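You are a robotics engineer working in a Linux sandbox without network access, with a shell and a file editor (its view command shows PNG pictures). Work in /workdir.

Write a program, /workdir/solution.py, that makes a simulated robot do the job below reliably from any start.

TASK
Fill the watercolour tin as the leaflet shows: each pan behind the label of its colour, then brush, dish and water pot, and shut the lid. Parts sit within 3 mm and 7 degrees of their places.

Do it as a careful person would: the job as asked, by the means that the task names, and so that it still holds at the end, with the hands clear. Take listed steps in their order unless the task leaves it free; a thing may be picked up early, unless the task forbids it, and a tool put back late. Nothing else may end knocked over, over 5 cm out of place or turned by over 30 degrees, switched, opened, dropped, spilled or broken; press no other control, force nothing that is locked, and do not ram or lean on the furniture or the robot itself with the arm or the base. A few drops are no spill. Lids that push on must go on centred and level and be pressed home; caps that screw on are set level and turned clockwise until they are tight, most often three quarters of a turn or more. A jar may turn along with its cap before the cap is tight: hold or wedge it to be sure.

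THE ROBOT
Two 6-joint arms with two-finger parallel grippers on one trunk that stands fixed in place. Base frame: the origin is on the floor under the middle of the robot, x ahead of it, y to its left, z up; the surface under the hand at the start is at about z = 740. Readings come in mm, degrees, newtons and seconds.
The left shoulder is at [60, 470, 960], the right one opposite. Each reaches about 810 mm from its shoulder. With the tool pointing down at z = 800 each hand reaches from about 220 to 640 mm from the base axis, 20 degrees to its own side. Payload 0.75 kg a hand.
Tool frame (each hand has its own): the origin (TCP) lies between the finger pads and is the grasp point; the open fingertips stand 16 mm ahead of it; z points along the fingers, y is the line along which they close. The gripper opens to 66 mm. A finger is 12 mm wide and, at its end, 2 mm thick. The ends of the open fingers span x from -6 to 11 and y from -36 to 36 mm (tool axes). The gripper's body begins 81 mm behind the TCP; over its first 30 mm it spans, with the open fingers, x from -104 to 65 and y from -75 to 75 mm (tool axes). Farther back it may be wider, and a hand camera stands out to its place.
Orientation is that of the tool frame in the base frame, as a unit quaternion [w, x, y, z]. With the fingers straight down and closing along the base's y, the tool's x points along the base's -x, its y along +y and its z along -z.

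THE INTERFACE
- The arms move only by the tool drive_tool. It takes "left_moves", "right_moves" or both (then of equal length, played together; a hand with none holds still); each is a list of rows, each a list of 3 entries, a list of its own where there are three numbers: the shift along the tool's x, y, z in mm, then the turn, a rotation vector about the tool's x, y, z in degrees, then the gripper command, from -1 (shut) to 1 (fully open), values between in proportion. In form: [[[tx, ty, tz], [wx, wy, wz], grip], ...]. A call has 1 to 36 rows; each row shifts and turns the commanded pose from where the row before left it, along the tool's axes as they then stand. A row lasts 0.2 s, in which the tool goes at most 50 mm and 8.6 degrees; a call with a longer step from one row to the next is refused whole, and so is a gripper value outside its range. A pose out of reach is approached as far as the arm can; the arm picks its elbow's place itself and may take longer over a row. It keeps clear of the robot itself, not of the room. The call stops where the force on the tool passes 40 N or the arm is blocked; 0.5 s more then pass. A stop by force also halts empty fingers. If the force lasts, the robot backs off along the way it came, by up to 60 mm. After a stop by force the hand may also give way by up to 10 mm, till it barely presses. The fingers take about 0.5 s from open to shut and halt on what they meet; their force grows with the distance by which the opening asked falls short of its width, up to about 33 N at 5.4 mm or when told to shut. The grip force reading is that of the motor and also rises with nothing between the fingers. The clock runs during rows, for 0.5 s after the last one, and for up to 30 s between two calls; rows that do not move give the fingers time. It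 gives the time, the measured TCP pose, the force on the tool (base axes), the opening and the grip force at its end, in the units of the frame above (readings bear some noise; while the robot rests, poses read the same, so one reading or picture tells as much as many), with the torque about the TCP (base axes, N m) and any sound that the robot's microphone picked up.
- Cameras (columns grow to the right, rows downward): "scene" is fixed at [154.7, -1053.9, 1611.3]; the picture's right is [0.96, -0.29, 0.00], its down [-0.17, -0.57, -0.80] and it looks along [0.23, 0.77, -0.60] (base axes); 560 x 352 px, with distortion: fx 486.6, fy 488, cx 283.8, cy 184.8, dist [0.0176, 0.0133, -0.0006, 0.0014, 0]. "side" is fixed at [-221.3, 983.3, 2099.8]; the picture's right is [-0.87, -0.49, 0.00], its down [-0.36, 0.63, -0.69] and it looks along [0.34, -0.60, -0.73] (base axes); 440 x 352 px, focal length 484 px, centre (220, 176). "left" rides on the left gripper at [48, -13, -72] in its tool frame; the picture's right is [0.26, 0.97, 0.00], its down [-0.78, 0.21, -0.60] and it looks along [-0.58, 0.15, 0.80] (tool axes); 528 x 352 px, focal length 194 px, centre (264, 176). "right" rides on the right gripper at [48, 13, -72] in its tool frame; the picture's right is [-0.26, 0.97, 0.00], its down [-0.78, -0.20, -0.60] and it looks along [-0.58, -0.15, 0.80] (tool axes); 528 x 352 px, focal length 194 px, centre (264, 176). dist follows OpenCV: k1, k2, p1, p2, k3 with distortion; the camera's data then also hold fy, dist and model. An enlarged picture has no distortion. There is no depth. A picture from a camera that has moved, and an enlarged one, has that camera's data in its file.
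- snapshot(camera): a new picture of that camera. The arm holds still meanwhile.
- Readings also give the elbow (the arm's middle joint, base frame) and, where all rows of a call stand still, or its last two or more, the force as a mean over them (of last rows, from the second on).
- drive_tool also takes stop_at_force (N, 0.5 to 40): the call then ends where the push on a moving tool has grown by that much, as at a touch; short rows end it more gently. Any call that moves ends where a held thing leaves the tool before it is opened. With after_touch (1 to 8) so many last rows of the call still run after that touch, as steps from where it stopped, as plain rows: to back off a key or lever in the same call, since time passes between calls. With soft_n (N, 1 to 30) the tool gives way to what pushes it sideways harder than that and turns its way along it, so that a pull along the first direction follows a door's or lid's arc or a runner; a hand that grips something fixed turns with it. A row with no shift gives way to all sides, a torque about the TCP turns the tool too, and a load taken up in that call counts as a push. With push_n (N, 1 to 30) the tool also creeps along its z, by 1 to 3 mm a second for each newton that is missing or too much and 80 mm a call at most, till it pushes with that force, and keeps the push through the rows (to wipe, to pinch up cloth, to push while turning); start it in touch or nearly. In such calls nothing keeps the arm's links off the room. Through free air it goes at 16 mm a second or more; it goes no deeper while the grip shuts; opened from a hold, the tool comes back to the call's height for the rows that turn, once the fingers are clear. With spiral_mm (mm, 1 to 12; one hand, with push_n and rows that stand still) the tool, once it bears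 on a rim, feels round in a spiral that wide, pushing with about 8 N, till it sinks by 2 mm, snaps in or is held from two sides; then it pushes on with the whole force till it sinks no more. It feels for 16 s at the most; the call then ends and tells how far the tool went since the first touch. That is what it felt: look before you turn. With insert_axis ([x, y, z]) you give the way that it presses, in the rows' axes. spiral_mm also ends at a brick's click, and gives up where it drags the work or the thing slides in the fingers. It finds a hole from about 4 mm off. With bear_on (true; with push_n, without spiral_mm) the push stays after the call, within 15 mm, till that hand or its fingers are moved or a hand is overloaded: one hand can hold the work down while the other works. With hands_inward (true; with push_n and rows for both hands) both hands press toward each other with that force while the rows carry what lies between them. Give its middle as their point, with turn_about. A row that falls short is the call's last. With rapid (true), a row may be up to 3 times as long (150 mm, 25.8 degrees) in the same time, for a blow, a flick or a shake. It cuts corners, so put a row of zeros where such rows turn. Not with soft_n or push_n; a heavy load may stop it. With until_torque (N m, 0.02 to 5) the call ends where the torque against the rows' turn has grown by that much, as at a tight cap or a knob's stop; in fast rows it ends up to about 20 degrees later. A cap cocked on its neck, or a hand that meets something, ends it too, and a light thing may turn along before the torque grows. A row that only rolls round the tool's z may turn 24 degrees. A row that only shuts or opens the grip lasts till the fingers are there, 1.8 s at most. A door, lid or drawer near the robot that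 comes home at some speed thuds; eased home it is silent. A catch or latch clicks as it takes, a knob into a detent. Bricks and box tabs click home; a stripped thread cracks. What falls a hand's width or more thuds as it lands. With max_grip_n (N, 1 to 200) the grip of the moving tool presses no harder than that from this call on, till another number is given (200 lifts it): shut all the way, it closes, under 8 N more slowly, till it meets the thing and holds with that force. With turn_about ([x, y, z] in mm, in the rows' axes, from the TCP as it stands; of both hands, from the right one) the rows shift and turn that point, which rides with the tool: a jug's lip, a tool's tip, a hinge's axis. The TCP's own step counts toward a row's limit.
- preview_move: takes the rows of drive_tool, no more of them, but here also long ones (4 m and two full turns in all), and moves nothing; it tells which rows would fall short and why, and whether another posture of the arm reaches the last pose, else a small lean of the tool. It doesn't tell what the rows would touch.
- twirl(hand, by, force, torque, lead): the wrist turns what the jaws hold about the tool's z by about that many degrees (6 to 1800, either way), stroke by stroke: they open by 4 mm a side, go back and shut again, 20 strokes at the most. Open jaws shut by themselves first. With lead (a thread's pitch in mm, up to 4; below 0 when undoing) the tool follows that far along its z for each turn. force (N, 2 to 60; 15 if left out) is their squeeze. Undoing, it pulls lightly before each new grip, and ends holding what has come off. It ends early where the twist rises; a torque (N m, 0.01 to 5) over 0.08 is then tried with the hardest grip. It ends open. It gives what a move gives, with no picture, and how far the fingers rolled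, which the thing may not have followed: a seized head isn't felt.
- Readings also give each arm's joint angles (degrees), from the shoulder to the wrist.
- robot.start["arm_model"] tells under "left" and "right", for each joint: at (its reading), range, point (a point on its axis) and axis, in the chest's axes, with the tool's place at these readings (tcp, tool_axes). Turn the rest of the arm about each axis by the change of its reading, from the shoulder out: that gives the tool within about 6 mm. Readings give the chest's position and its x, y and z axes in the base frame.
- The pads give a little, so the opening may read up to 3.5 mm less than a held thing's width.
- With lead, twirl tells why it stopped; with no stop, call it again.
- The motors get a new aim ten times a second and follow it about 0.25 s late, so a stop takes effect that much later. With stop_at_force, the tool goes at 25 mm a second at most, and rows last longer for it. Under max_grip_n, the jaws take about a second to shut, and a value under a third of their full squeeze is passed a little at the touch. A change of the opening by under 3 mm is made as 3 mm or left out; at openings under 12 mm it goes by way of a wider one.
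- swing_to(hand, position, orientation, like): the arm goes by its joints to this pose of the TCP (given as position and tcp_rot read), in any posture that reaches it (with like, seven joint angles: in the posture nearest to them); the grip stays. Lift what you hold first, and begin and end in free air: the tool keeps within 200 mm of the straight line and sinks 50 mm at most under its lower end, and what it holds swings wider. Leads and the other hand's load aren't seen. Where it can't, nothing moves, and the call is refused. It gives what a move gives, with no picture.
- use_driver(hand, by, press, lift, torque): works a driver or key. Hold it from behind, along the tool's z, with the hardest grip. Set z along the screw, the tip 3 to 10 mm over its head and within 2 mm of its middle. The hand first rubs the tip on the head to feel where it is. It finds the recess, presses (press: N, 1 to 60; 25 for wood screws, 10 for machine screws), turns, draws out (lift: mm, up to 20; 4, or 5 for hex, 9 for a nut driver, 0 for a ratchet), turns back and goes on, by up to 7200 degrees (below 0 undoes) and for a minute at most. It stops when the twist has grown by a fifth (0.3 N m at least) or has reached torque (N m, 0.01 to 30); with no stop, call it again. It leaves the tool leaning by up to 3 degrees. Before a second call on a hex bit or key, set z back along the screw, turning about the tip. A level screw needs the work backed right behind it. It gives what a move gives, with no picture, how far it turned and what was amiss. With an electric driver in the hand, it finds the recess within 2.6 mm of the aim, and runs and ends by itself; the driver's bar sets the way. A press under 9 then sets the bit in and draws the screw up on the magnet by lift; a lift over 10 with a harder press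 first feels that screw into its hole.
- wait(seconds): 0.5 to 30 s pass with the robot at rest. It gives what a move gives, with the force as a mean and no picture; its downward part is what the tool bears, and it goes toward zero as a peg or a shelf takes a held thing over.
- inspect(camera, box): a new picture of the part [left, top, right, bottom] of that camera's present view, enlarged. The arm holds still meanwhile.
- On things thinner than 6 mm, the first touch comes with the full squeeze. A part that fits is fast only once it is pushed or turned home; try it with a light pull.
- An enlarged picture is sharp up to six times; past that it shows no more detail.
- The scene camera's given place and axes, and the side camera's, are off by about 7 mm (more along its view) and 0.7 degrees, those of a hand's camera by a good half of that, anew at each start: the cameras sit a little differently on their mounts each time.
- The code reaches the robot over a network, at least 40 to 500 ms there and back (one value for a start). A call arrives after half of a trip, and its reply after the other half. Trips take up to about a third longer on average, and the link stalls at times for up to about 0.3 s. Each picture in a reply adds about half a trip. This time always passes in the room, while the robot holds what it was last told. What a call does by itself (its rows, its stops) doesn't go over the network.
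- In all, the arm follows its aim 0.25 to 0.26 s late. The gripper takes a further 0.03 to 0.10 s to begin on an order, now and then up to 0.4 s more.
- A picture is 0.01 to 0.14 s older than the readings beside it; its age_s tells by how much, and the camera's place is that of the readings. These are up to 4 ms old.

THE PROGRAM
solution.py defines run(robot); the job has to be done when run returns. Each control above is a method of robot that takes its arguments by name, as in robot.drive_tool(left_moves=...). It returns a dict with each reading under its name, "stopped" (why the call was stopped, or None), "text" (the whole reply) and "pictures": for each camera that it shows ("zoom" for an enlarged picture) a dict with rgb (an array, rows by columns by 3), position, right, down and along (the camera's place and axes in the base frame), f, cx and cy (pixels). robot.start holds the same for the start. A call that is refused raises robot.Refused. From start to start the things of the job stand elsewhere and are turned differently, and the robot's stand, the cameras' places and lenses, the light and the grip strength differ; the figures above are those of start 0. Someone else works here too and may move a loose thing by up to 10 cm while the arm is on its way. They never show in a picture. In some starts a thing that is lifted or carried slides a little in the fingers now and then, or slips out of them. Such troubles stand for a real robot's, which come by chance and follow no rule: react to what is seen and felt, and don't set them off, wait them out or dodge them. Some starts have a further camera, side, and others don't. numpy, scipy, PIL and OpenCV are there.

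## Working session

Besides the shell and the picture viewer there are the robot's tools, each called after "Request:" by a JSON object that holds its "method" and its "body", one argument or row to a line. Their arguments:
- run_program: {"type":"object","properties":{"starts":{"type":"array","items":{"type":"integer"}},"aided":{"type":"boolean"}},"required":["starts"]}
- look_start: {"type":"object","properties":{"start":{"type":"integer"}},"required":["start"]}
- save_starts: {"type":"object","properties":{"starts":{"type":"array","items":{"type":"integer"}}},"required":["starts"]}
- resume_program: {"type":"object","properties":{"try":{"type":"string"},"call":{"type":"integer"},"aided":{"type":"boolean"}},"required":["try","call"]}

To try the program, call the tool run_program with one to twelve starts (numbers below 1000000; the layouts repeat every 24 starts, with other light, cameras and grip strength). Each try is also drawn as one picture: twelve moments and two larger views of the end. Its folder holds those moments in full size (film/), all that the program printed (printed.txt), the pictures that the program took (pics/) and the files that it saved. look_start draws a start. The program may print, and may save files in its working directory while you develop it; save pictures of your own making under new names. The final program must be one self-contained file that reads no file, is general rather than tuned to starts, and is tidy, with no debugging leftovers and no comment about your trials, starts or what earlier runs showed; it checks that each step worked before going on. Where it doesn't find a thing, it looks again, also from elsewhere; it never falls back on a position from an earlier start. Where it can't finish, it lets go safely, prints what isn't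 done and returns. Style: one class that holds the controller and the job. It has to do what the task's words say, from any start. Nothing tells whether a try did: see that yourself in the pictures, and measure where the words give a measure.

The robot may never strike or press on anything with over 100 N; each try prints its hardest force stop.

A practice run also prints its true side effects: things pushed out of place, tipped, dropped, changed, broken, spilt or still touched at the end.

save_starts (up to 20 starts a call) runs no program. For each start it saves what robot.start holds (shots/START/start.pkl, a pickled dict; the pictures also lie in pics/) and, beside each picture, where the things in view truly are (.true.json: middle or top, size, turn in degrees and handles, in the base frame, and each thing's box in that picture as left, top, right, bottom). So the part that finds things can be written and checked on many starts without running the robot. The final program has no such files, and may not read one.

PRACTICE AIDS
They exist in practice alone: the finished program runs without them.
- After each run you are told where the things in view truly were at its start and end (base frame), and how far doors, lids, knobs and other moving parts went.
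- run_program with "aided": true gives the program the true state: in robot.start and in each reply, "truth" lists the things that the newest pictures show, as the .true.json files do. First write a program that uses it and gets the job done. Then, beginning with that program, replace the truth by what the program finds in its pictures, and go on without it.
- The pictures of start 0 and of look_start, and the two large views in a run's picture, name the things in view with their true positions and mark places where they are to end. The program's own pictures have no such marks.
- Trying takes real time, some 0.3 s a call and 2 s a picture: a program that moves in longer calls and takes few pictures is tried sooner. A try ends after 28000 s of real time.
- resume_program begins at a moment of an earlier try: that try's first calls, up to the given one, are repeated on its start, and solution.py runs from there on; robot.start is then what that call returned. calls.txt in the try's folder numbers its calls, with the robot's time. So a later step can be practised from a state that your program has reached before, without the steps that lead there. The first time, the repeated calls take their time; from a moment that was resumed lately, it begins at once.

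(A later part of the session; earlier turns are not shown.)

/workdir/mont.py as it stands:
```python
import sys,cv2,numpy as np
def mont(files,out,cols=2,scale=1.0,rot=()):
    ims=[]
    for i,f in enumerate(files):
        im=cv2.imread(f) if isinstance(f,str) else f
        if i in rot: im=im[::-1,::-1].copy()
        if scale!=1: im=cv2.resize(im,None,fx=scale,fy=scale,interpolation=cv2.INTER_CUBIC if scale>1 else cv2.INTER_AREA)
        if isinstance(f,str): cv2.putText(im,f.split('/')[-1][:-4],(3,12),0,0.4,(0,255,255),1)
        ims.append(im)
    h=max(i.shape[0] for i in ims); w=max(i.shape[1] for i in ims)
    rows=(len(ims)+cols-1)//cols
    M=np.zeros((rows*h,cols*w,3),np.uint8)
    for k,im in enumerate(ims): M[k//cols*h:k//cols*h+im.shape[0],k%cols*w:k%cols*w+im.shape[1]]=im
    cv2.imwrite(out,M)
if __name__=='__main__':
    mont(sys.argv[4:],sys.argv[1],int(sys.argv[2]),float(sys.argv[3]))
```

```bash
cd /workdir; grep -E "OVERTURN|SETDOWN|FOUND|RESULT|TROUBLE" runs/055_start220/trace.txt | head -100; head -120 runs/055_start219/trace.txt | tail -75
```

```text
[40 v17 101s] OVERTURN blue
[53 v22 135s] OVERTURN FAILED the left arm did not arrive
[53 v22 135s] TROUBLE the left arm did not arrive 45.8
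[60 v24 149s] TROUBLE the left arm did not arrive 45.8
[72 v28 167s] SETDOWN blue [314. -51. 753.] 63 TRUE [312.0, -46.0, 747.0] tilt 0 off [ -15.4 -117.2] dyaw -30.0 tin [435.0, -159.0] -88.0 -118.0
[102 v36 219s] RESULT blue True 2 TRUE [430.0, -58.0, 751.0] tilt 0 off [0.7 0.3] dyaw 0.0 tin [435.0, -159.0] -88.0
[102 v36 219s] OVERTURN green
[136 v54 295s] OVERTURN FAILED it could not be brought to its place
[136 v54 295s] TROUBLE it could not be brought to its place 45.8
[148 v58 316s] SETDOWN green [ 345. -313.  756.] 93 TRUE [341.0, -307.0, 747.0] tilt 0 off [ 118.1 -111.4] dyaw 0.0 tin [450.0, -185.0] -88.0 -88.0
[177 v66 363s] RESULT green True 1 TRUE [450.0, -184.0, 751.0] tilt 0 off [-1.   0.8] dyaw 0.0 tin [451.0, -185.0] -88.0
[177 v66 363s] OVERTURN white
[191 v71 396s] OVERTURN FAILED the left arm did not arrive
[191 v71 396s] TROUBLE the left arm did not arrive 45.8
[203 v75 418s] SETDOWN white [332. -83. 754.] 77 TRUE [332.0, -79.0, 747.0] tilt 0 off [-211.9 -113.4] dyaw -15.0 tin [451.0, -185.0] -88.0 -103.0
[234 v83 474s] RESULT white True 1 TRUE [455.0, -286.0, 751.0] tilt 0 off [-0.7  2.3] dyaw 0.0 tin [451.0, -185.0] -88.0
[234 v83 474s] OVERTURN red
[242 v85 495s] OVERTURN FAILED the fingers did not get down beside it
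[242 v85 495s] TROUBLE the fingers did not get down beside it 58.9
[246 v86 503s] FOUND red [317.  79. 761.] 78 TRUE [312.0, 84.0, 756.0] tilt 0 off [-273.7  -82.7] dyaw -15.0 tin [451.0, -185.0] -88.0
[276 v94 560s] RESULT red True 1 TRUE [405.0, -186.0, 751.0] tilt 0 off [0.4 0.8] dyaw 1.0 tin [451.0, -184.0] -88.0
[276 v94 560s] OVERTURN purple
[286 v97 586s] OVERTURN FAILED the right arm did not arrive
[286 v97 586s] TROUBLE the right arm did not arrive 45.8
[299 v101 609s] SETDOWN purple [ 346. -310.  755.] 93 TRUE [342.0, -303.0, 747.0] tilt 0 off [ 13.3 -66.3] dyaw 1.0 tin [451.0, -184.0] -88.0 -87.0
[343 v111 676s] RESULT purple True 1 TRUE [409.0, -287.0, 751.0] tilt 0 off [-0.4  0.2] dyaw 0.0 tin [452.0, -184.0] -88.0
[60 v24 123s]   part see_loose 50 0.54 0.23 [-0.2 -2.7  9.8] [ 0.  -0.  -0.2] z777.8
[60 v24 123s]   part see_loose 47 0.51 0.19 [ -1.4 -15.3   1.4] [ 0.   0.  -0.3] z769.4
[60 v24 123s]   part see_loose 69 0.75 0.29 [ 0.9  6.8 14. ] [16.1 -0.7  0.3] z782.0
[60 v24 123s]  plan 0 240 None None 0.1s
[60 v24 123s]  plan 68 83.3 ('left', 40, 90) 59.0 0.1s
[62 v25 126s]   part see_loose 54 0.59 0.29 [0.4 1.5 6.4] [ 2.  -0.4 -0.5] z788.7
[62 v25 126s]   part see_loose 48 0.52 0.2 [ -2.3 -21.3   1. ] [ 0.   0.  -0.5] z769.0
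[62 v25 126s]   part see_loose 71 0.77 0.3 [ 0.3 -1.   5. ] [ 6.1 -0.3  0.3] z786.6
[63 v25 130s]   ease take z789.6 [0.7 0.  0.2] [1.6, -1.6, -0.6] 
[64 v26 130s]   part see_loose 69 0.75 0.31 [-0.2 -0.8  0.2] [-1.4 -0.1  0. ] z786.6
[65 v26 133s]   ease take z775.5 [ 0.5 -1.2  0.7] [-0.6, -0.2, -0.7] 
[66 v26 133s]   lower 0.7 last 0 
[67 v26 135s] OVERTURN FAILED it is not properly in the fingers
[67 v26 135s] TROUBLE it is not properly in the fingers 0.0
[70 v26 139s] INSTALL blue
[72 v27 143s] scan blue:466,91,87/39 teal:398,296,93/6 green:377,-216,87/5 brown:523,303,93/3 white:451,297,99/2 yellow:467,217,93/3 orange:586,239,9/4 red:405,211,93/4 pink:528,218,93/4 purple:371,-302,87/2 brush:560,-264,-93/4 dish:475,-209,156/1 pot:461,-306,0/3
[72 v27 143s] FOUND blue [466.  91. 761.] 87 TRUE [337.0, 134.0, 754.0] tilt 90 off [ -38.9 -180.2] dyaw -6.0 tin [506.0, -22.0] -95.0
[72 v27 143s]  plan 0 5.4 ('left', 0, 0) 35.00000000000001 0.0s
[74 v28 150s]   part see_loose 59 0.46 0.28 [ 3.  -7.1  4.1] [-0.   0.  -2.1] z765.1
[74 v28 150s]   part see_loose 75 0.59 0.18 [ 1.1 -7.9 -0.2] [ 0.  0. -2.] z753.8
[74 v28 150s]   part see_loose 78 0.61 0.29 [ 3.6 -5.8  8.9] [-1.6  4.2 -2.2] z769.9
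[74 v28 150s]   part see_loose 70 0.55 0.27 [ 1.3 -7.   6.2] [-2.6 -0.8 -3.4] z766.5
[74 v28 150s]   part see_loose 64 0.5 0.25 [ 1.7 -6.7  5.8] [-0.  18.5 -2.1] z767.1
[74 v28 150s]   part see_loose 62 0.48 0.28 [-0.7 -7.7  1.5] [ 4.7  1.3 -1.8] z764.8
[74 v28 150s]   part see_loose 64 0.5 0.27 [-0.1 -4.9  7.1] [-17.8  -2.5  -1.4] z766.2
[74 v28 150s]   part see_loose 46 0.5 0.33 [ 0.3 -4.8  0.8] [-0.  -0.  -1.9] z761.8
[74 v28 150s]   part see_loose 72 0.78 0.29 [  0.  -12.9   0.8] [-0.   0.  -1.9] z754.8
[74 v28 150s]   part see_loose 90 0.98 0.33 [ 1.8 -4.3 10.2] [-0.9  5.  -2.4] z771.2
[74 v28 150s]  plan 0 240 None None 0.0s
[74 v28 150s]  plan 55 134.5 ('left', 40, 90) 54.00000000000001 0.1s
[76 v29 156s]   part see_loose 84 0.91 0.38 [-6.9 11.8 -3.9] [-4.8 -3.4 -1.2] z767.7
[76 v29 156s] TROUBLE it is not where it was 53.8
[78 v29 159s] INSTALL blue
[80 v30 163s] scan blue:461,41,84/40 teal:398,296,93/6 green:377,-216,87/5 brown:523,303,93/3 white:451,297,99/2 yellow:467,217,93/3 orange:586,239,9/4 red:405,211,93/4 pink:528,218,93/4 purple:371,-302,87/2 brush:560,-264,-93/4 dish:475,-209,156/1 pot:461,-306,0/3
[80 v30 163s] FOUND blue [461.  41. 761.] 84 TRUE [337.0, 134.0, 754.0] tilt 90 off [ -38.9 -180.2] dyaw -6.0 tin [506.0, -22.0] -95.0
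[80 v30 163s]  plan 0 17.0 ('left', 8, 0) 35.000000000000014 0.0s
[82 v31 170s]   part see_loose 64 0.5 0.27 [ 0.8 -7.8  5.1] [-0.   0.   0.9] z766.1
[82 v31 170s]   part see_loose 54 0.42 0.18 [-4.2 -8.7 -0.2] [0.  0.  0.9] z753.8
[82 v31 170s]   part see_loose 65 0.51 0.27 [ 7.1 -6.6  8.4] [-2.5  2.   1. ] z769.4
[82 v31 170s]   part see_loose 55 0.43 0.25 [ 3.8 -7.7  7.1] [-0.9  1.7 -0.6] z766.5
[82 v31 170s]   part see_loose 55 0.43 0.22 [-0.1 -7.6  5.9] [-2.9  4.6  4.4] z766.5
[82 v31 170s]   part see_loose 58 0.45 0.28 [ 0.3 -8.6  1. ] [ 5.9 -0.   0.9] z764.6
[82 v31 170s]   part see_loose 64 0.5 0.26 [ 0.9 -5.8  7.5] [-17.    0.6   0.7] z766.4
[82 v31 170s]   part see_loose 46 0.5 0.33 [-3.3 -5.7  1.6] [0.  0.  0.8] z762.6
[82 v31 170s]   part see_loose 56 0.61 0.29 [-1.3 -6.1 -0. ] [0. 0. 1.] z754.0
[82 v31 170s]   part see_loose 74 0.8 0.29 [ 0.8 -5.9 -3.1] [-0.2 -6.5  1.2] z757.9
[82 v31 170s]  plan 0 240 None None 0.0s
[82 v31 170s]  plan 55 133.9 ('left', 40, 90) 54.00000000000001 0.1s
[84 v32 176s]   part see_loose 86 0.93 0.36 [-4.7  3.6 -4. ] [5.2 4.8 1.4] z753.4
[84 v32 176s] TROUBLE it is not where it was 53.8
[86 v32 179s] INSTALL blue
[88 v33 182s] scan blue:500,-12,87/39 teal:398,296,93/6 green:377,-216,87/5 brown:523,303,93/3 white:451,297,99/2 yellow:469,217,93/3 orange:586,239,9/4 red:406,213,93/3 pink:528,218,93/4 purple:371,-302,87/2 brush:560,-264,-93/4 dish:475,-209,156/1 pot:461,-306,0/3
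[88 v33 182s] FOUND blue [500. -12. 761.] 87 TRUE [337.0, 134.0, 754.0] tilt 90 off [ -38.9 -180.2] dyaw -6.0 tin [506.0, -22.0] -95.0
[88 v33 182s]  plan 0 169.5 ('right', 40, 180) 35.0 0.1s
[88 v33 182s]  plan 55 126.1 ('right', 25, 180) 35.0 0.1s
[91 v34 196s]   part see_loose 67 0.52 0.18 [13.5 -8.5  6.8] [-0. -0. -2.] z767.8
[91 v34 196s]   part see_loose 52 0.41 0.19 [-14.3  -8.    0.6] [-0.  -0.  -1.8] z754.6
[91 v34 196s]   part see_loose 64 0.5 0.23 [-17.6  -8.8   2. ] [-0.8  1.7 -2.1] z763.0
[91 v34 196s]   part see_loose 73 0.57 0.2 [12.5 -8.4 13.4] [  4.2 -21.5  -1. ] z769.9
[91 v34 196s]   part see_loose 54 0.42 0.19 [12.1 -8.6  4.8] [ 7.3 -4.6  3.1] z769.4
[91 v34 196s]   part see_loose 63 0.49 0.19 [-15.8  -8.7   2.7] [ 5.9  0.7 -1.6] z766.2
[91 v34 196s]   part see_loose 59 0.46 0.25 [-17.8  -7.9   4.1] [-17.8   3.5  -2.6] z762.5
[91 v34 196s]   part see_loose 71 0.77 0.29 [-17.8  -6.3   6. ] [-0.  -0.  -1.6] z767.0
[91 v34 196s]   part see_loose 62 0.7 0.25 [-17.2  -6.6   1. ] [ 0.  -0.  -1.9] z755.0
[91 v34 196s]   part see_loose 57 0.66 0.31 [-18.5  -6.5  -3.1] [ 0.2  2.3 -1.9] z757.9
[91 v34 196s]  plan 0 240 None None 0.0s
[91 v34 196s]  plan 55 179.1 ('right', 40, 90) 54.00000000000001 0.0s
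[93 v35 202s]   part see_loose 46 0.5 0.39 [ 8.8 12.5 -5.1] [ 0.  -0.  -0.3] z761.9
[93 v35 202s]   part see_loose 66 0.72 0.39 [10.7  3.3 -0.8] [-0.  -0.  -0.4] z753.2
[93 v35 202s]   part see_loose 84 0.91 0.39 [ 10.4   3.5 -12.9] [ 2.9 -0.9  0.4] z754.0
[94 v35 205s]   ease take z762.7 [-0.9  0.7  0. ] [2.3, 2.2, -0.6] 
[95 v36 205s]   part see_loose 80 0.87 0.39 [ 0.4  2.  -1.8] [4.4 0.3 0.1] z752.4
[95 v36 205s] TROUBLE it is not where it was 54.0
[97 v36 208s] INSTALL blue
[100 v37 217s] scan blue:504,38,87/39 teal:398,296,93/6 green:377,-216,87/5 brown:523,303,93/3 white:451,297,99/2 yellow:469,217,93/3 orange:586,239,9/4 red:406,213,93/3 pink:528,218,93/4 purple:371,-302,87/2 brush:560,-264,-93/4 dish:475,-209,156/1 pot:461,-306,0/3
```

```bash
cd /workdir; grep -n -v "part see_\|  tin see" runs/055_start220/trace.txt | sed -n 12,75p | cut -c1-220; cat runs/055_start220/calls.txt | sed -n 40,62p | cut -c1-200
```

```text
12:[24 v10 49s]   tin calibrate OK 452 0.97 0.28 [ 0.5 -2.   0.3] [ 0.3  0.2 -0. ] z750.7 tilt0.3
13:[26 v11 53s]   tin calibrate OK 574 0.96 0.3 [ 0.5 -0.3 -0.2] [ 0.2  0.2 -0. ] z750.5 tilt0.3
14:[26 v11 53s] offsets [-1.1 -0.  -0.4  4.3 -1.1 -2. ] [208.79 188.96 179.67]
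15:[29 v12 63s]   tin survey_tin OK 760 0.98 0.28 [-8.  -2.2  0.9] [ 0.6 -0.2 -0.8] z751.0 tilt0.7
16:[29 v12 63s] SURVEY right [ 435.5 -155.9  751.2] -88.1 lid 135 TRUE [435.0, -159.0, 747.0] -88.0 135.0
17:[31 v13 67s]   tin survey_tin OK 736 0.95 0.27 [-0.4  0.1  0.9] [ 0.6 -0.1  0. ] z751.0 tilt0.6
18:[31 v13 67s] SURVEY right [ 438.1 -163.4  751.2] -87.3 lid 135 TRUE [435.0, -159.0, 747.0] -88.0 135.0
19:[33 v14 73s] scan green:396,-368,87/7 purple:392,-453,87/3 dish:486,-372,90/1 pot:467,-442,0/0
20:[35 v15 80s] scan green:396,-368,87/7 purple:389,-453,87/3 brush:579,-415,-93/2 dish:482,-372,87/5 pot:467,-442,0/0
21:[38 v16 94s] scan blue:535,127,126/4 teal:322,163,126/8 green:396,-368,87/7 brown:459,133,78/1 white:397,147,78/2 yellow:378,64,78/5 orange:501,36,78/6 red:318,78,78/7 pink:440,50,78/4 purple:389,-453,87/3 brush:579,-
22:[40 v17 101s] scan blue:533,126,126/4 teal:322,163,126/8 green:396,-368,87/7 brown:457,132,78/1 white:396,146,78/2 yellow:378,64,78/5 orange:499,35,78/6 red:318,78,78/7 pink:438,49,78/4 purple:389,-453,87/3 brush:579,
23:[40 v17 101s] BASE ['[ 0. -0.  0.] [-0.  0.  0.]', '[ 8.   2.3 -0. ] [0.  0.  0.8]']
24:[40 v17 101s] OVERTURN blue
25:[40 v17 101s]  plan 0 240 None None 0.0s
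26:[40 v17 101s]  plan 66 147.4 ('left', 35, 90) 59.00000000000001 0.1s
28:[43 v18 115s]   ease take z774.3 [ 0.9 -1.6  1.7] [3.0, -3.8, 0.6] 
30:[45 v19 119s]   ease take z759.0 [-0.7 -0.8 -0. ] [0.5, -2.1, -0.2] 
31:[46 v19 120s]   lower -0.0 last 0 
38:[53 v22 135s] OVERTURN FAILED the left arm did not arrive
39:[53 v22 135s] TROUBLE the left arm did not arrive 45.8
40:[56 v22 139s] INSTALL blue
46:[60 v24 149s] TROUBLE the left arm did not arrive 45.8
47:[62 v24 152s] INSTALL blue
53:[67 v26 161s]   ease set_down z746.1 [ 0.2 -1.4  2.4] [0.6, 0.6, -0.6] 
54:[70 v26 167s]   LETGO calls 3 rose 32.9 at [ -15.9 -116.3   -4.2] tilt 35
56:[72 v28 167s] SETDOWN blue [314. -51. 753.] 63 TRUE [312.0, -46.0, 747.0] tilt 0 off [ -15.4 -117.2] dyaw -30.0 tin [435.0, -159.0] -88.0 -118.0
57:[72 v28 167s]  plan 0 1.1 ('right', 0, 180) 40.0 0.0s
59:[76 v29 182s]   ease take z759.0 [-0.1 -0.1  0.7] [-0.6, -4.4, -0.6] 
61:[78 v30 186s]   ease take z744.0 [-1.  -0.2 -0.4] [-0.8, -3.1, -0.1] 
62:[79 v30 187s]   lower -0.4 last 0 
72:[87 v33 200s]   ease insert z766.5 [-1.2 -1.3 -1.8] [-3.7, -4.3, -1.6] 
75:[98 v35 214s]   lower 0.6 last -3.5 (0.4 0.2 0.3|2) (0.6 0.2 0.3|3) (-0.4 -0.7 -0.3|2) (0.1 -0.1 -0.0|3) (-0.1 0.9 -0.4|2) (0.7 1.3 0.7|2) (1.0 1.6 2.9|11) (1.1 1.7 5.2|15)
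76:[101 v35 219s]   LETGO calls 3 rose 33.8 at [-1.7  0.9  0.7] tilt 4
78:[102 v36 219s]   seat blue 128 1.0 margin 0.070 [ 0.4  0.4 -0. ] [ 0.  -0.  -0.1]
79:[102 v36 219s]  HOME blue [ 0.4  0.4 -0. ] [ 0.  -0.  -0.1] TRUE [430.0, -58.0, 751.0] tilt 0 off [0.7 0.3] dyaw 0.0 tin [435.0, -159.0] -88.0
80:[102 v36 219s] RESULT blue True 2 TRUE [430.0, -58.0, 751.0] tilt 0 off [0.7 0.3] dyaw 0.0 tin [435.0, -159.0] -88.0
81:[102 v36 219s] OVERTURN green
82:[102 v36 219s]  plan 0 240 None None 0.1s
83:[102 v36 219s]  plan 55 192.4 ('right', 15, 90) 59.00000000000001 0.2s
85:[105 v37 230s]   ease take z774.0 [ 0.2 -0.1 -0.1] [0.9, -0.5, -2.5] 
87:[107 v38 233s]   ease take z759.0 [1.1 0.3 0.7] [4.1, 2.1, -0.3] 
88:[108 v38 235s]   lower 0.7 last 0 
98:[116 v42 250s]   tin survey_tin OK 370 0.99 0.31 [0.5 4.9 2.2] [ 0.3 -0.2  1.1] z750.8 tilt0.3
99:[116 v42 250s] SURVEY right [ 440.7 -164.9  750.9] -86.2 lid 135 TRUE [438.0, -160.0, 747.0] -87.0 135.0
105:[121 v45 261s]   tin survey_tin OK 390 0.99 0.31 [ 4.8  2.2 -0.1] [ 0.1  0.1 -0.5] z750.7 tilt0.4
106:[121 v45 261s] SURVEY right [ 443.2 -169.6  750.8] -86.7 lid 135 TRUE [440.0, -165.0, 747.0] -87.0 135.0
112:[126 v48 272s]   tin survey_tin OK 377 0.99 0.32 [ 6.5  2.6 -0. ] [-0.1 -0.1 -0.3] z750.6 tilt0.3
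113:[126 v48 272s] SURVEY right [ 446.1 -175.9  750.8] -87.1 lid 135 TRUE [443.0, -171.0, 747.0] -87.0 135.0
119:[131 v51 284s]   tin survey_tin OK 369 1.0 0.32 [7.2 4.1 0. ] [0.  0.1 0.1] z750.8 tilt0.3
120:[131 v51 284s] SURVEY right [ 450.6 -183.   750.9] -87.0 lid 135 TRUE [447.0, -179.0, 747.0] -87.0 135.0
126:[136 v54 295s]   tin survey_tin OK 386 0.99 0.32 [6.6 3.1 0.1] [-0.1 -0.2 -0.3] z751.0 tilt0.4
127:[136 v54 295s] SURVEY right [ 454.  -189.4  751. ] -87.3 lid 135 TRUE [450.0, -185.0, 747.0] -88.0 135.0
128:[136 v54 295s] OVERTURN FAILED it could not be brought to its place
129:[136 v54 295s] TROUBLE it could not be brought to its place 45.8
130:[138 v54 300s] INSTALL green
136:[143 v56 310s]   ease set_down z746.8 [2.5 2.1 3.8] [-4.1, -4.1, 8.1] 
137:[146 v56 316s]   LETGO calls 3 rose 37.5 at [ 117.8 -113.8   -3.3] tilt 15
139:[148 v58 316s] SETDOWN green [ 345. -313.  756.] 93 TRUE [341.0, -307.0, 747.0] tilt 0 off [ 118.1 -111.4] dyaw 0.0 tin [450.0, -185.0] -88.0 -88.0
140:[148 v58 316s]  plan 0 2.8 ('right', 0, 180) 40.0 0.0s
142:[151 v59 325s]   ease take z762.5 [-0.4  0.4  0.3] [-1.8, -1.0, -2.0] 
144:[153 v60 329s]   ease take z747.4 [ 0.3 -0.3  0.3] [0.1, -0.3, -0.1] 
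145:[154 v60 330s]   lower 0.3 last 0 
155:[162 v63 344s]   ease insert z768.0 [-0.1  0.6  0.8] [-2.1, -1.2, -1.4] 
158:[173 v65 358s]   lower -0.0 last -3.5 (0.8 -1.0 -0.2|3) (-0.5 -0.1 0.2|2) (-0.8 -0.2 -0.0|3) (0.0 -0.0 -1.0|3) (0.3 -0.5 -0.7|2) (-0.0 0.2 -1.2|4) (0.3 0.5 2.3|8) (0.7 0.6 4.6|18)
40 101.1 s inspect
41 111.1 s drive_tool
42 111.6 s inspect
43 115.1 s drive_tool
44 115.5 s inspect
45 118.8 s drive_tool
46 120.0 s drive_tool
47 121.8 s drive_tool
48 123.7 s drive_tool
49 124.2 s inspect
50 132.3 s drive_tool
51 132.7 s inspect
52 133.7 s snapshot
53 135.4 s drive_tool
54 137.3 s wait
55 138.8 s drive_tool
56 145.0 s drive_tool
57 145.4 s inspect
58 146.3 s snapshot
59 148.8 s drive_tool
60 150.0 s swing_to
61 151.5 s drive_tool
62 154.0 s drive_tool
```

```bash
cd /workdir; sed -n 18,46p runs/055_start219/trace.txt | cut -c1-220; cat show.py; cat ld.py; ls runs/055_start219; cat runs/055_start219/printed.txt | tail -20
```

```text
[31 v13 54s] SURVEY right [432.   -4.1 750.5] -100.6 lid 135 TRUE [425.0, -3.0, 747.0] -100.0 135.0
[33 v14 59s] scan green:377,-216,87/5 purple:373,-301,87/3 brush:558,-263,-93/4 dish:476,-209,153/3 pot:461,-305,0/3
[35 v15 66s] scan green:377,-216,87/5 purple:371,-302,87/2 brush:560,-264,-93/4 dish:475,-209,156/1 pot:461,-306,0/3
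[38 v16 78s] scan blue:587,307,93/3 teal:400,297,93/6 green:377,-216,87/5 brown:525,304,93/3 white:454,298,99/2 yellow:468,215,93/3 orange:588,240,9/4 red:405,211,93/4 pink:530,219,93/4 purple:371,-302,87/2 brush:560,-26
[40 v17 84s] scan blue:585,307,93/3 teal:398,296,93/6 green:377,-216,87/5 brown:523,303,93/3 white:451,297,99/2 yellow:465,215,93/3 orange:586,239,9/4 red:405,211,93/4 pink:528,218,93/4 purple:371,-302,87/2 brush:560,-26
[40 v17 84s] BASE ['[-0.  0.  0.] [-0.  0. -0.]', '[-0.2  9.5 -0. ] [ 0.  -0.  -0.4]']
[40 v17 84s] OVERTURN blue
[40 v17 84s]  plan 0 240 None None 0.0s
[40 v17 84s]  plan 55 133.1 ('left', 40, 90) 59.00000000000001 0.2s
[42 v18 94s]   part see_loose 128 1.0 0.38 [ 2.8 -2.1  2.5] [-0.1  0.   0.2] z763.5
[43 v18 97s]   ease take z774.2 [-2.5 -0.1 -1.5] [-2.0, 1.0, 0.6] 
[44 v19 97s]   part see_loose 123 0.96 0.33 [-0.  -0.2 -0.1] [-0.1 -0.   0. ] z763.5
[45 v19 99s]   ease take z759.2 [ 1.7 -0.5 -0.5] [1.6, -0.7, -1.3] 
[46 v19 100s]   lower -0.5 last 0 
[49 v20 103s]   part see_hold 92 0.72 0.23 [ 0.  0. -0.] [-0. -0. -0.] z790.3
[49 v20 103s]   part see_hold 92 0.72 0.22 [ 0.   0.1 -0. ] [-0. -0. -0.] z790.3
[49 v20 103s]   part see_hold 96 0.75 0.24 [ 0.1 -0.1 -0. ] [-0.6 -0.   0. ] z790.3
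[49 v20 103s]   part see_hold 89 0.7 0.28 [ 0.  -3.1 -1.3] [-0.7 -0.  -0. ] z789.0
[51 v21 108s]   part see_hold 54 0.42 0.17 [ 0.  0. -0.] [-0.1 -0.   0. ] z802.7
[51 v21 108s]   part see_hold 56 0.44 0.16 [ 0.   0.1 -0. ] [-0. -0. -0.] z802.7
[51 v21 108s]   part see_hold 56 0.44 0.21 [-0.   7.1 -3.4] [-23.4  -0.1  -0. ] z808.9
[51 v21 108s]   part see_hold 63 0.49 0.37 [-0.  -2.  -1.3] [ 1.6 -0.1 -0. ] z800.5
[52 v22 108s]   tin see_both OK 208 0.95 0.34 [-0.8  0.6  0.2] [-0.1 -0.3  0. ] z750.6 tilt0.1
[54 v22 113s]   ease set_down z751.0 [ 2.2 -0.5  3.2] [-4.0, 3.7, 0.1] 
[57 v22 118s]   LETGO calls 3 rose 35.3 at [ -17.4 -107.6   -0.9] tilt 37
[58 v23 118s] SETDOWN blue [345. 134. 768.] 79 TRUE [337.0, 134.0, 754.0] tilt 90 off [ -17.8 -108.7] dyaw -1.0 tin [425.0, -3.0] -100.0 -101.0
[58 v23 118s]  plan 0 240 None None 0.1s
[58 v23 118s]  plan 68 97.3 ('left', 40, 90) 59.0 0.2s
[60 v24 123s]   part see_loose 50 0.54 0.23 [-0.2 -2.7  9.8] [ 0.  -0.  -0.2] z777.8
from ld import *
def show(L,j,idx,cols=3,out='pics/m.png',scale=1):
    ims=[]
    for i in idx:
        v=L['views'][i]; im=v.rgb[...,::-1].copy()
        for k,(p,e) in enumerate(getattr(v,'fits',[])):
            if len(e): draw(j,v,p,e,im=im,col=[(0,255,255),(0,0,255),(255,0,255),(255,255,0)][k%4])
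        cv2.putText(im,f'{i} {v.tag}',(4,14),0,.5,(0,255,255)); ims.append(im)
    mont(ims,out,cols,scale)
if __name__=='__main__':
    L,j=load(sys.argv[1]); idx=[int(a) for a in sys.argv[2:]]; show(L,j,idx,3 if len(idx)!=4 else 2)
from job import *
import pickle,sys,glob
from mont import mont
np.set_printoptions(precision=2,suppress=True,linewidth=200)
def load(run):
    L=pickle.load(open(sorted(glob.glob(f'/workdir/runs/{run}*/log.pkl'),key=len)[0],'rb'))
    class R: start=L['start']
    return L,Job(R)
def draw(j,v,T,E,k=1,col=(0,255,255),im=None):
    if im is None: im=cv2.resize(v.rgb[...,::-1],None,fx=k,fy=k,interpolation=cv2.INTER_CUBIC)
    for u in j.project(v,T,E[:,:3])*k:
        if np.abs(u).max()<5000: cv2.circle(im,(int(u[0]),int(u[1])),0 if k==1 else 1,col,-1)
    return im
calls.txt
film
film.png
log.pkl
pics
printed.txt
solution.py
trace.txt
real 199s cpu 99s
```

```bash
cd /workdir; diff dev/job_v14.py job.py
```

```text
167,171c167,170
< def colour_misfit(seen, part):
<     """How badly a part's paint explains a seen colour, allowing for shade and, but for the matt pot, bluish glare."""
<     light, glare = np.meshgrid(np.geomspace(.2, 3, 40), np.linspace(0, part.kind is not POT, 50) ** 2.5)
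<     paint = (np.array(part.paint) / 255) ** 2.2
<     shown = 255 * (light[..., None] * paint + glare[..., None] * [.88, 1, 1.13]) ** (1 / 2.2)
---
> def colour_misfit(seen, paint, gloss=1):
>     """How badly a paint explains a seen colour, allowing for shade and for bluish glare."""
>     light, glare = np.meshgrid(np.geomspace(.2, 3, 40), np.linspace(0, gloss, 50) ** 2.5)
>     shown = 255 * (light[..., None] * (np.array(paint) / 255) ** 2.2 + glare[..., None] * [.88, 1, 1.13]) ** (1 / 2.2)
174a174,179
> def tipped(width, height, angle):
>     """The pose of a box that is tipped over a long edge, in its frame when level."""
>     middle = (width * np.sin(np.radians(angle)) + height * np.cos(np.radians(angle))) / 2
>     return frame([0, 0, middle - height], turn([angle, 0, 0])) @ frame([0, 0, height / 2])
> 
> 
223c228,229
< # sides: the ways it can be taken; alike: the turns that leave it looking the same; patch: where its colour shows.
---
> # sides: the ways it can be taken; alike: the turns it can be put down with; patch: where its colour shows;
> # becomes: for a pan that does not lie upright, how it lies once it has been tipped over.
225c231
<     size=(47, 28, 14), top=BOARD + 12, seat=7.7, grip=(0, 0, -7.5), alike=HALF_TURNS, period=180,
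---
>     size=(47, 28, 14), top=BOARD + 12, seat=7.7, grip=(0, 0, -7.5), alike=HALF_TURNS, period=180, becomes=None,
229a236,243
> PAN_ON_SIDE = SimpleNamespace(**dict(
>     vars(PAN), size=(47, 14, 28), grip=(0, 0, -15), sides=QUARTER_TURNS[2:], becomes=PAN,
>     alike=[half @ tipped(14, 28, 60) for half in HALF_TURNS],
>     edges=lambda eye: carry_edges(frame([0, 7, -14], turn([-90, 0, 0])), np.vstack(RIM))))
> UPTURNED_PAN = SimpleNamespace(**dict(
>     vars(PAN), grip=(0, 0, -9.5), sides=QUARTER_TURNS[2:], becomes=PAN_ON_SIDE,
>     alike=[half @ tipped(28, 14, 78) @ other for half, other in product(HALF_TURNS, HALF_TURNS)],
>     edges=lambda eye: rectangle(0, 0, 44.5, 25.5, -1, (28, 18))))
232c246
<     period=180, free=np.ones(6), edges=lambda eye: rectangle(0, 0, 44.3, 34.5, -1, (28, 20), .15),
---
>     period=180, becomes=None, free=np.ones(6), edges=lambda eye: rectangle(0, 0, 44.3, 34.5, -1, (28, 20), .15),
236c250
<     free=np.array([1, 1, 0, 1, 1, 1]), edges=pot_edges, tone=lambda rgb: rgb.max(2),
---
>     becomes=None, free=np.array([1, 1, 0, 1, 1, 1]), edges=pot_edges, tone=lambda rgb: rgb.max(2),
241c255
<     free=np.array([0, 1, 1, 1, 1, 1]), tone=lambda rgb: 150 * (rgb[..., 1] + 8.) / (rgb[..., 0] + 8.),
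---
>     becomes=None, free=np.array([0, 1, 1, 1, 1, 1]), tone=lambda rgb: 150 * (rgb[..., 1] + 8.) / (rgb[..., 0] + 8.),
264,265c278,279
<                                       pose=None, colour=None, last=None, rest=None, misses=[], blocked=[], seated=False,
<                                       astray=False, in_tin=False, relays=0, tries=0)
---
>                                       pose=None, colour=paint, last=None, rest=None, misses=[], blocked=[],
>                                       seated=False, astray=False, in_tin=False, relays=0, tries=0)
536a551,558
>     @staticmethod
>     def misfit(colour, part, upright=True):
>         """How badly a colour suits a part. The pot is matt, and a pan gone astray may show its white bottom."""
>         misfit = colour_misfit(colour, part.paint, part.kind is not POT)
>         if part.kind is PAN and part.astray and not upright:
>             return min(misfit, colour_misfit(colour, COLOURS['white']) + 10)
>         return misfit
> 
630c652,653
<         there = hits >= 40 and share > least and colour is not None and colour_misfit(colour, part) < 30
---
>         there = (hits >= 40 and share > least and colour is not None and self.misfit(colour, part) < 30
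>                  and np.ptp(colour) > min(np.ptp(part.paint) - 9, 7))
846,848c869,871
<     @staticmethod
<     def missed_at(part, pose):
<         return any(gap(pose, miss)[0] < 18 for miss in part.misses)
---
>     def doubtful(self, part, thing):
>         """Whether a part was already missed where a thing is seen, or the thing may be an empty well."""
>         return any(gap(thing.pose, miss)[0] < 18 for miss in part.misses) or self.empty_well(thing.pose, thing.colour)
863,865c886,888
<         for model, kind, count, least in ((PAN, PAN, 14, .42), (PALE_PAN, PAN, 20, .75), (DISH, DISH, 5, .72),
<                                           (POT, POT, 4, .62), (BRUSH, BRUSH, 2, .62)):
<             owners = [part for part in loose if part.kind is kind]
---
>         for model, kind, count, least in ((PAN, PAN, 14, .42), (PALE_PAN, PAN, 20, .75), (UPTURNED_PAN, PAN, 20, .7),
>                                           (DISH, DISH, 5, .72), (POT, POT, 4, .62), (BRUSH, BRUSH, 2, .62)):
>             owners = [part for part in loose if part.kind is kind and (part.astray or not model.becomes)]
868,869c891,892
<                 if colour is not None and not self.empty_well(pose, colour) and any(
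<                         colour_misfit(colour, part) < 21 and self.may_lie_at(part, pose) for part in owners):
---
>                 if colour is not None and any(self.misfit(colour, part, False) < 21 and self.may_lie_at(part, pose)
>                                               for part in owners):
878,879c901,902
<     def name_things(self, things):
<         """Gives each loose part the thing, newly seen or known, that has its colour."""
---
>     def name_things(self, things, upright=None):
>         """Gives each loose part the thing, newly seen or known, that has its colour; one may be known to be upright."""
891,892c914,915
<             costs[i, k] = (thing.trust * colour_misfit(thing.colour, part) + thing.doubt
<                            + 12 * self.missed_at(part, thing.pose) + 99 * (not possible))
---
>             costs[i, k] = (thing.trust * self.misfit(thing.colour, part, thing is upright) + thing.doubt
>                            + 12 * self.doubtful(part, thing) + 99 * (not possible))
894c917
<             part.pose, part.colour = (things[k].pose, things[k].colour) if k < len(things) else (None, None)
---
>             part.pose, part.colour = (things[k].pose, things[k].colour) if k < len(things) else (None, part.colour)
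913c936
<             if part.pose is not None and not self.missed_at(part, part.pose):
---
>             if part.pose is not None and not self.doubtful(part, part):
919a943
>         part.kind = PAN if part.kind.becomes else part.kind
927c951
<         return float(np.abs(hold[1, :2]) @ kind.size[:2]) if kind in (PAN, DISH) else kind.size[1]
---
>         return kind.size[1] if kind is POT or kind is BRUSH else float(np.abs(hold[1, :2]) @ kind.size[:2])
972,973c996,997
<         options = []
<         for cost, place, home in [(1000 * aside, self.tin @ part.slot, True)] + [(*spot, False) for spot in spots]:
---
>         options, homes = [], [] if part.kind.becomes else [(1000 * aside, self.tin @ part.slot, True)]
>         for cost, place, home in homes + [(*spot, False) for spot in spots]:
1028c1052
<             arm.grip, before = opening / 33 - 1, part.pose
---
>             arm.grip, kind, before = opening / 33 - 1, part.kind, part.pose
1031c1055
<             if tilt_of(inv(before) @ part.pose) < 7:
---
>             if part.kind is kind and tilt_of(inv(before) @ part.pose) < 7:
1067,1069c1091,1093
<     def confirm(self, arm, part, yaw, shift, height):
<         """Measures a loose part from close by, also as lying aslant if it has gone astray, and checks its colour."""
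<         kind, view = part.kind, self.look_at(arm, part.kind, part.pose)
---
>     def see_loose(self, view, part, yaw, shift, height):
>         """The pose of a loose part, or None. One that has gone astray may lie aslant."""
>         kind, flat = part.kind, level(part.pose[:3, 3], yaw_of(part.pose))
1071,1077c1095,1113
<         on_mat = level([*part.pose[:2, 3], TABLE + kind.size[2]], yaw_of(part.pose))
<         aslant = [(.12, level(part.pose[:3, 3], yaw_of(part.pose)) @ slant, [14, 14, 10, 7, 7, 6]) for slant in SLANTS]
<         pose = self.see_part(view, kind, .56, .96 if kind is BRUSH else .85 if part.astray else .6,
<                              (0, part.pose, [tilt, tilt, yaw, shift, shift, height]),
<                              (.03, on_mat, [.3, .3, 8, 9, 9, 2]), (.12, part.pose, [6, 6, 8, 9, 9, 5]),
<                              *aslant * (part.astray and kind is not BRUSH))
<         if pose is None or self.over_tin(pose[:3, 3]) and pose[2, 3] < INSERT + kind.seat - 4:
---
>         trials = [(0, part.pose, [tilt, tilt, yaw, shift, shift, height]),
>                   (.03, raised(flat, TABLE + kind.size[2] - flat[2, 3]), [.3, .3, 8, 9, 9, 2]),
>                   (.12, part.pose, [6, 6, 8, 9, 9, 5])]
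>         if part.astray and kind is not BRUSH and not kind.becomes:
>             trials += [(.12, flat @ slant, [14, 14, 10, 7, 7, 6]) for slant in SLANTS]
>         pose = self.see_part(view, kind, .68 if kind is UPTURNED_PAN else .56,
>                              .96 if kind is BRUSH else .85 if part.astray else .6, *trials)
>         return None if pose is None or self.over_tin(pose[:3, 3]) and pose[2, 3] < INSERT + kind.seat - 4 else pose
> 
>     def confirm(self, arm, part, *spread):
>         """Measures a loose part from close by and checks its colour, and which way round it lies."""
>         view = self.look_at(arm, part.kind, part.pose)
>         pose = self.see_loose(view, part, *spread)
>         if pose is None and part.kind is PAN and part.astray and np.ptp(part.colour) < 15:
>             part.kind = UPTURNED_PAN
>             pose = self.see_loose(view, part, *spread)
>         kind = part.kind
>         colour = None if pose is None else self.colour_of(view, kind, pose)
>         if pose is None or kind is UPTURNED_PAN and (colour is None or self.empty_well(pose, colour)):
1081c1117
<         part.pose, colour = pose, self.colour_of(view, kind, pose)
---
>         part.pose = pose
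1086c1122,1123
<             self.name_things([SimpleNamespace(kind=PAN, pose=pose, colour=colour, trust=1.6, doubt=0)])
---
>             thing = SimpleNamespace(kind=PAN, pose=pose, colour=colour, trust=1.6, doubt=0)
>             self.name_things([thing], thing)
1131,1132c1168
<                 return self.set_down(arm, level([*carry(self.tin, (inv(self.tin) @ place)[:3, 3])[:2], place[2, 3]], 0)
<                                      @ frame(rotation=place[:3, :3]))
---
>                 return self.set_down(arm, place)
1179,1180c1215,1222
<         part.pose, part.relays = level([*part.pose[:2, 3], place[2, 3]], yaw_of(part.pose)), part.relays + 1
<         self.confirm(arm, part, 2, 3, 2)
---
>         if part.kind.becomes and tilt_of(place) > 45:
>             middle, (x, y, _) = carry(part.pose, [0, 0, -part.kind.size[2] / 2]), part.pose[:3, 2]
>             part.kind = part.kind.becomes
>             part.pose = level([*middle[:2] + 5 * np.array([x, y]), TABLE + part.kind.size[2]],
>                               np.degrees(np.arctan2(x, -y)))
>         else:
>             part.pose, part.relays = level([*part.pose[:2, 3], place[2, 3]], yaw_of(part.pose)), part.relays + 1
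>             self.confirm(arm, part, 2, 3, 2)
1327c1369
<         if part.last is not None and self.over_tin(part.last, 20):
---
>         if part.last is not None and self.over_tin(part.last, 20) and not part.kind.becomes:
```

```bash
cd /workdir; diff dev/job_v13.py dev/job_v14.py; cat dev/exp_drop2.py; cat drops.py; ls runs | sed 's/_start.*//' | uniq -c | tail -20
```

```text
264,265c264,265
<                                       pose=None, colour=None, last=None, rest=None, misses=[], seated=False,
<                                       astray=False, relays=0, tries=0)
---
>                                       pose=None, colour=None, last=None, rest=None, misses=[], blocked=[], seated=False,
>                                       astray=False, in_tin=False, relays=0, tries=0)
851,852c851,857
<         """Empty wells look much like parts, so the tin is searched only for a part that was lost over it."""
<         return not self.over_tin(pose[:3, 3]) or part.last is not None and self.over_tin(part.last, 50)
---
>         """Wells and labels look much like parts, so the tin is searched only for a part that was lost over it."""
>         return part.in_tin or not self.over_tin(pose[:3, 3])
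> 
>     def empty_well(self, pose, colour):
>         pose = inv(self.tin) @ pose
>         nearest = min(norm(pose[:2, 3] - well) for well in WELLS.values())
>         return nearest < 15 and abs(pose[1, 0]) < .15 and np.ptp(colour) < 12
863,864c868,869
<                 if colour is not None and any(colour_misfit(colour, part) < 21 and self.may_lie_at(part, pose)
<                                               for part in owners):
---
>                 if colour is not None and not self.empty_well(pose, colour) and any(
>                         colour_misfit(colour, part) < 21 and self.may_lie_at(part, pose) for part in owners):
914c919,920
<     def lose(self, part, place):
---
>     def lose(self, part, place, scatter=0):
>         part.in_tin |= self.over_tin(place[:3, 3], scatter)
952c958,959
<         finisher, spots = self.nearest_arm(carry(self.tin, part.slot[:3, 3])), []
---
>         finisher, spots = min(self.arms, key=lambda arm: norm(
>             carry(self.tin, part.slot[:3, 3] - [90 * arm.side, 0, 0]) - arm.points[1])), []
985,987c992,995
<             width = self.width(kind, inv(grasp))
<             cost = (.3 * self.strain(arm, part.pose @ grasp) + .6 * (width - kind.size[1]) + 2 * (slacks[0] - slack)
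<                     + 1.1 * abs(side[0, 3] - kind.sides[0][0, 3])
---
>             width, hand = self.width(kind, inv(grasp)), part.pose @ grasp
>             blocked = sum(gap(hand, other)[0] < 20 and abs(hand[:3, 1] @ other[:3, 1]) > .9 for other in part.blocked)
>             cost = (.3 * self.strain(arm, hand) + .6 * (width - kind.size[1]) + 2 * (slacks[0] - slack)
>                     + 1.1 * abs(side[0, 3] - kind.sides[0][0, 3]) + 25 * blocked
1032a1041
>             part.blocked.append(part.pose @ grasp)
1294c1303
<             self.lose(part, self.hand(arm))
---
>             self.lose(part, self.hand(arm), 50)
import sys; sys.path.insert(0,'/workdir')
from devbase import *
class D(Dropper):
    rate=.75; only={'white':1}; limit=9000
    def install(s,part):
        if part.tries==1 and s.dropped.get(part.name): s.say('LANDED',part.name,s.last_true(part))
        super().install(part)
    def last_true(s,part): return tr(s.robot,part.name)
def exp(j,P):
    for arm in j.arms: j.anchor(arm)
    j.persist('prep',j.prepare,lambda:j.ready,3)
    out=[]
    for part in j.parts:
        ok=j.persist(part.name,lambda:j.install(part),lambda:part.seated,6)
        j.say('RESULT',part.name,ok,part.tries,j.dropped.get(part.name),tr(P,part.name))
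        if j.arm.part: j.persist('x',lambda:j.put_back(j.arm),lambda:not j.arm.part,2)
def run(robot):
    import job; job.print=lambda *a:None
    main(robot,exp,D)
import sys,glob,re
for d in sorted(glob.glob(f'runs/{sys.argv[1]}_*')):
    T=open(d+'/trace.txt').read().split('\n'); print(d); tro=[]; land=''
    for l in T:
        if ' DROP ' in l: drop=l.split('DROP')[1]; tro=[]; land=''; first=l.split(']')[0]
        if 'TROUBLE' in l: tro.append(l.split('TROUBLE')[1].replace(' it is ','').replace(' it ','').strip()[:14])
        if ' LANDED ' in l: land=re.sub(r'.*TRUE \[[^,]*,[^,]*, ([\d.]+)\] (tilt \d+).*',r'z\1 \2',l)
        if ' RESULT ' in l:
            w=l.split('RESULT')[1].split()
            if w[3]=='1' or w[1]=='False':
                m=re.search(r'TRUE \[[^,]*,[^,]*, ([\d.]+)\] (tilt \d+) off (\[.*?\])',l)
                print('  ',w[0],'OK ' if w[1]=='True' else 'BAD',w[2],first if w[3]=='1' else '',re.sub(r'.*\[','[',drop) if w[3]=='1' else '',land,'->',m and m.groups() if w[1]=='False' else '',tro[1:] if w[1]=='False' else '')
            tro=[]; land=''
      4 036
      4 037
      8 038
      4 039
      4 040
      8 041
     12 042
      6 043
     12 044
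     12 045
      8 046
      8 047
     12 048
      3 049
      1 050
     10 051
      6 052
     12 053
     12 054
      2 055
```

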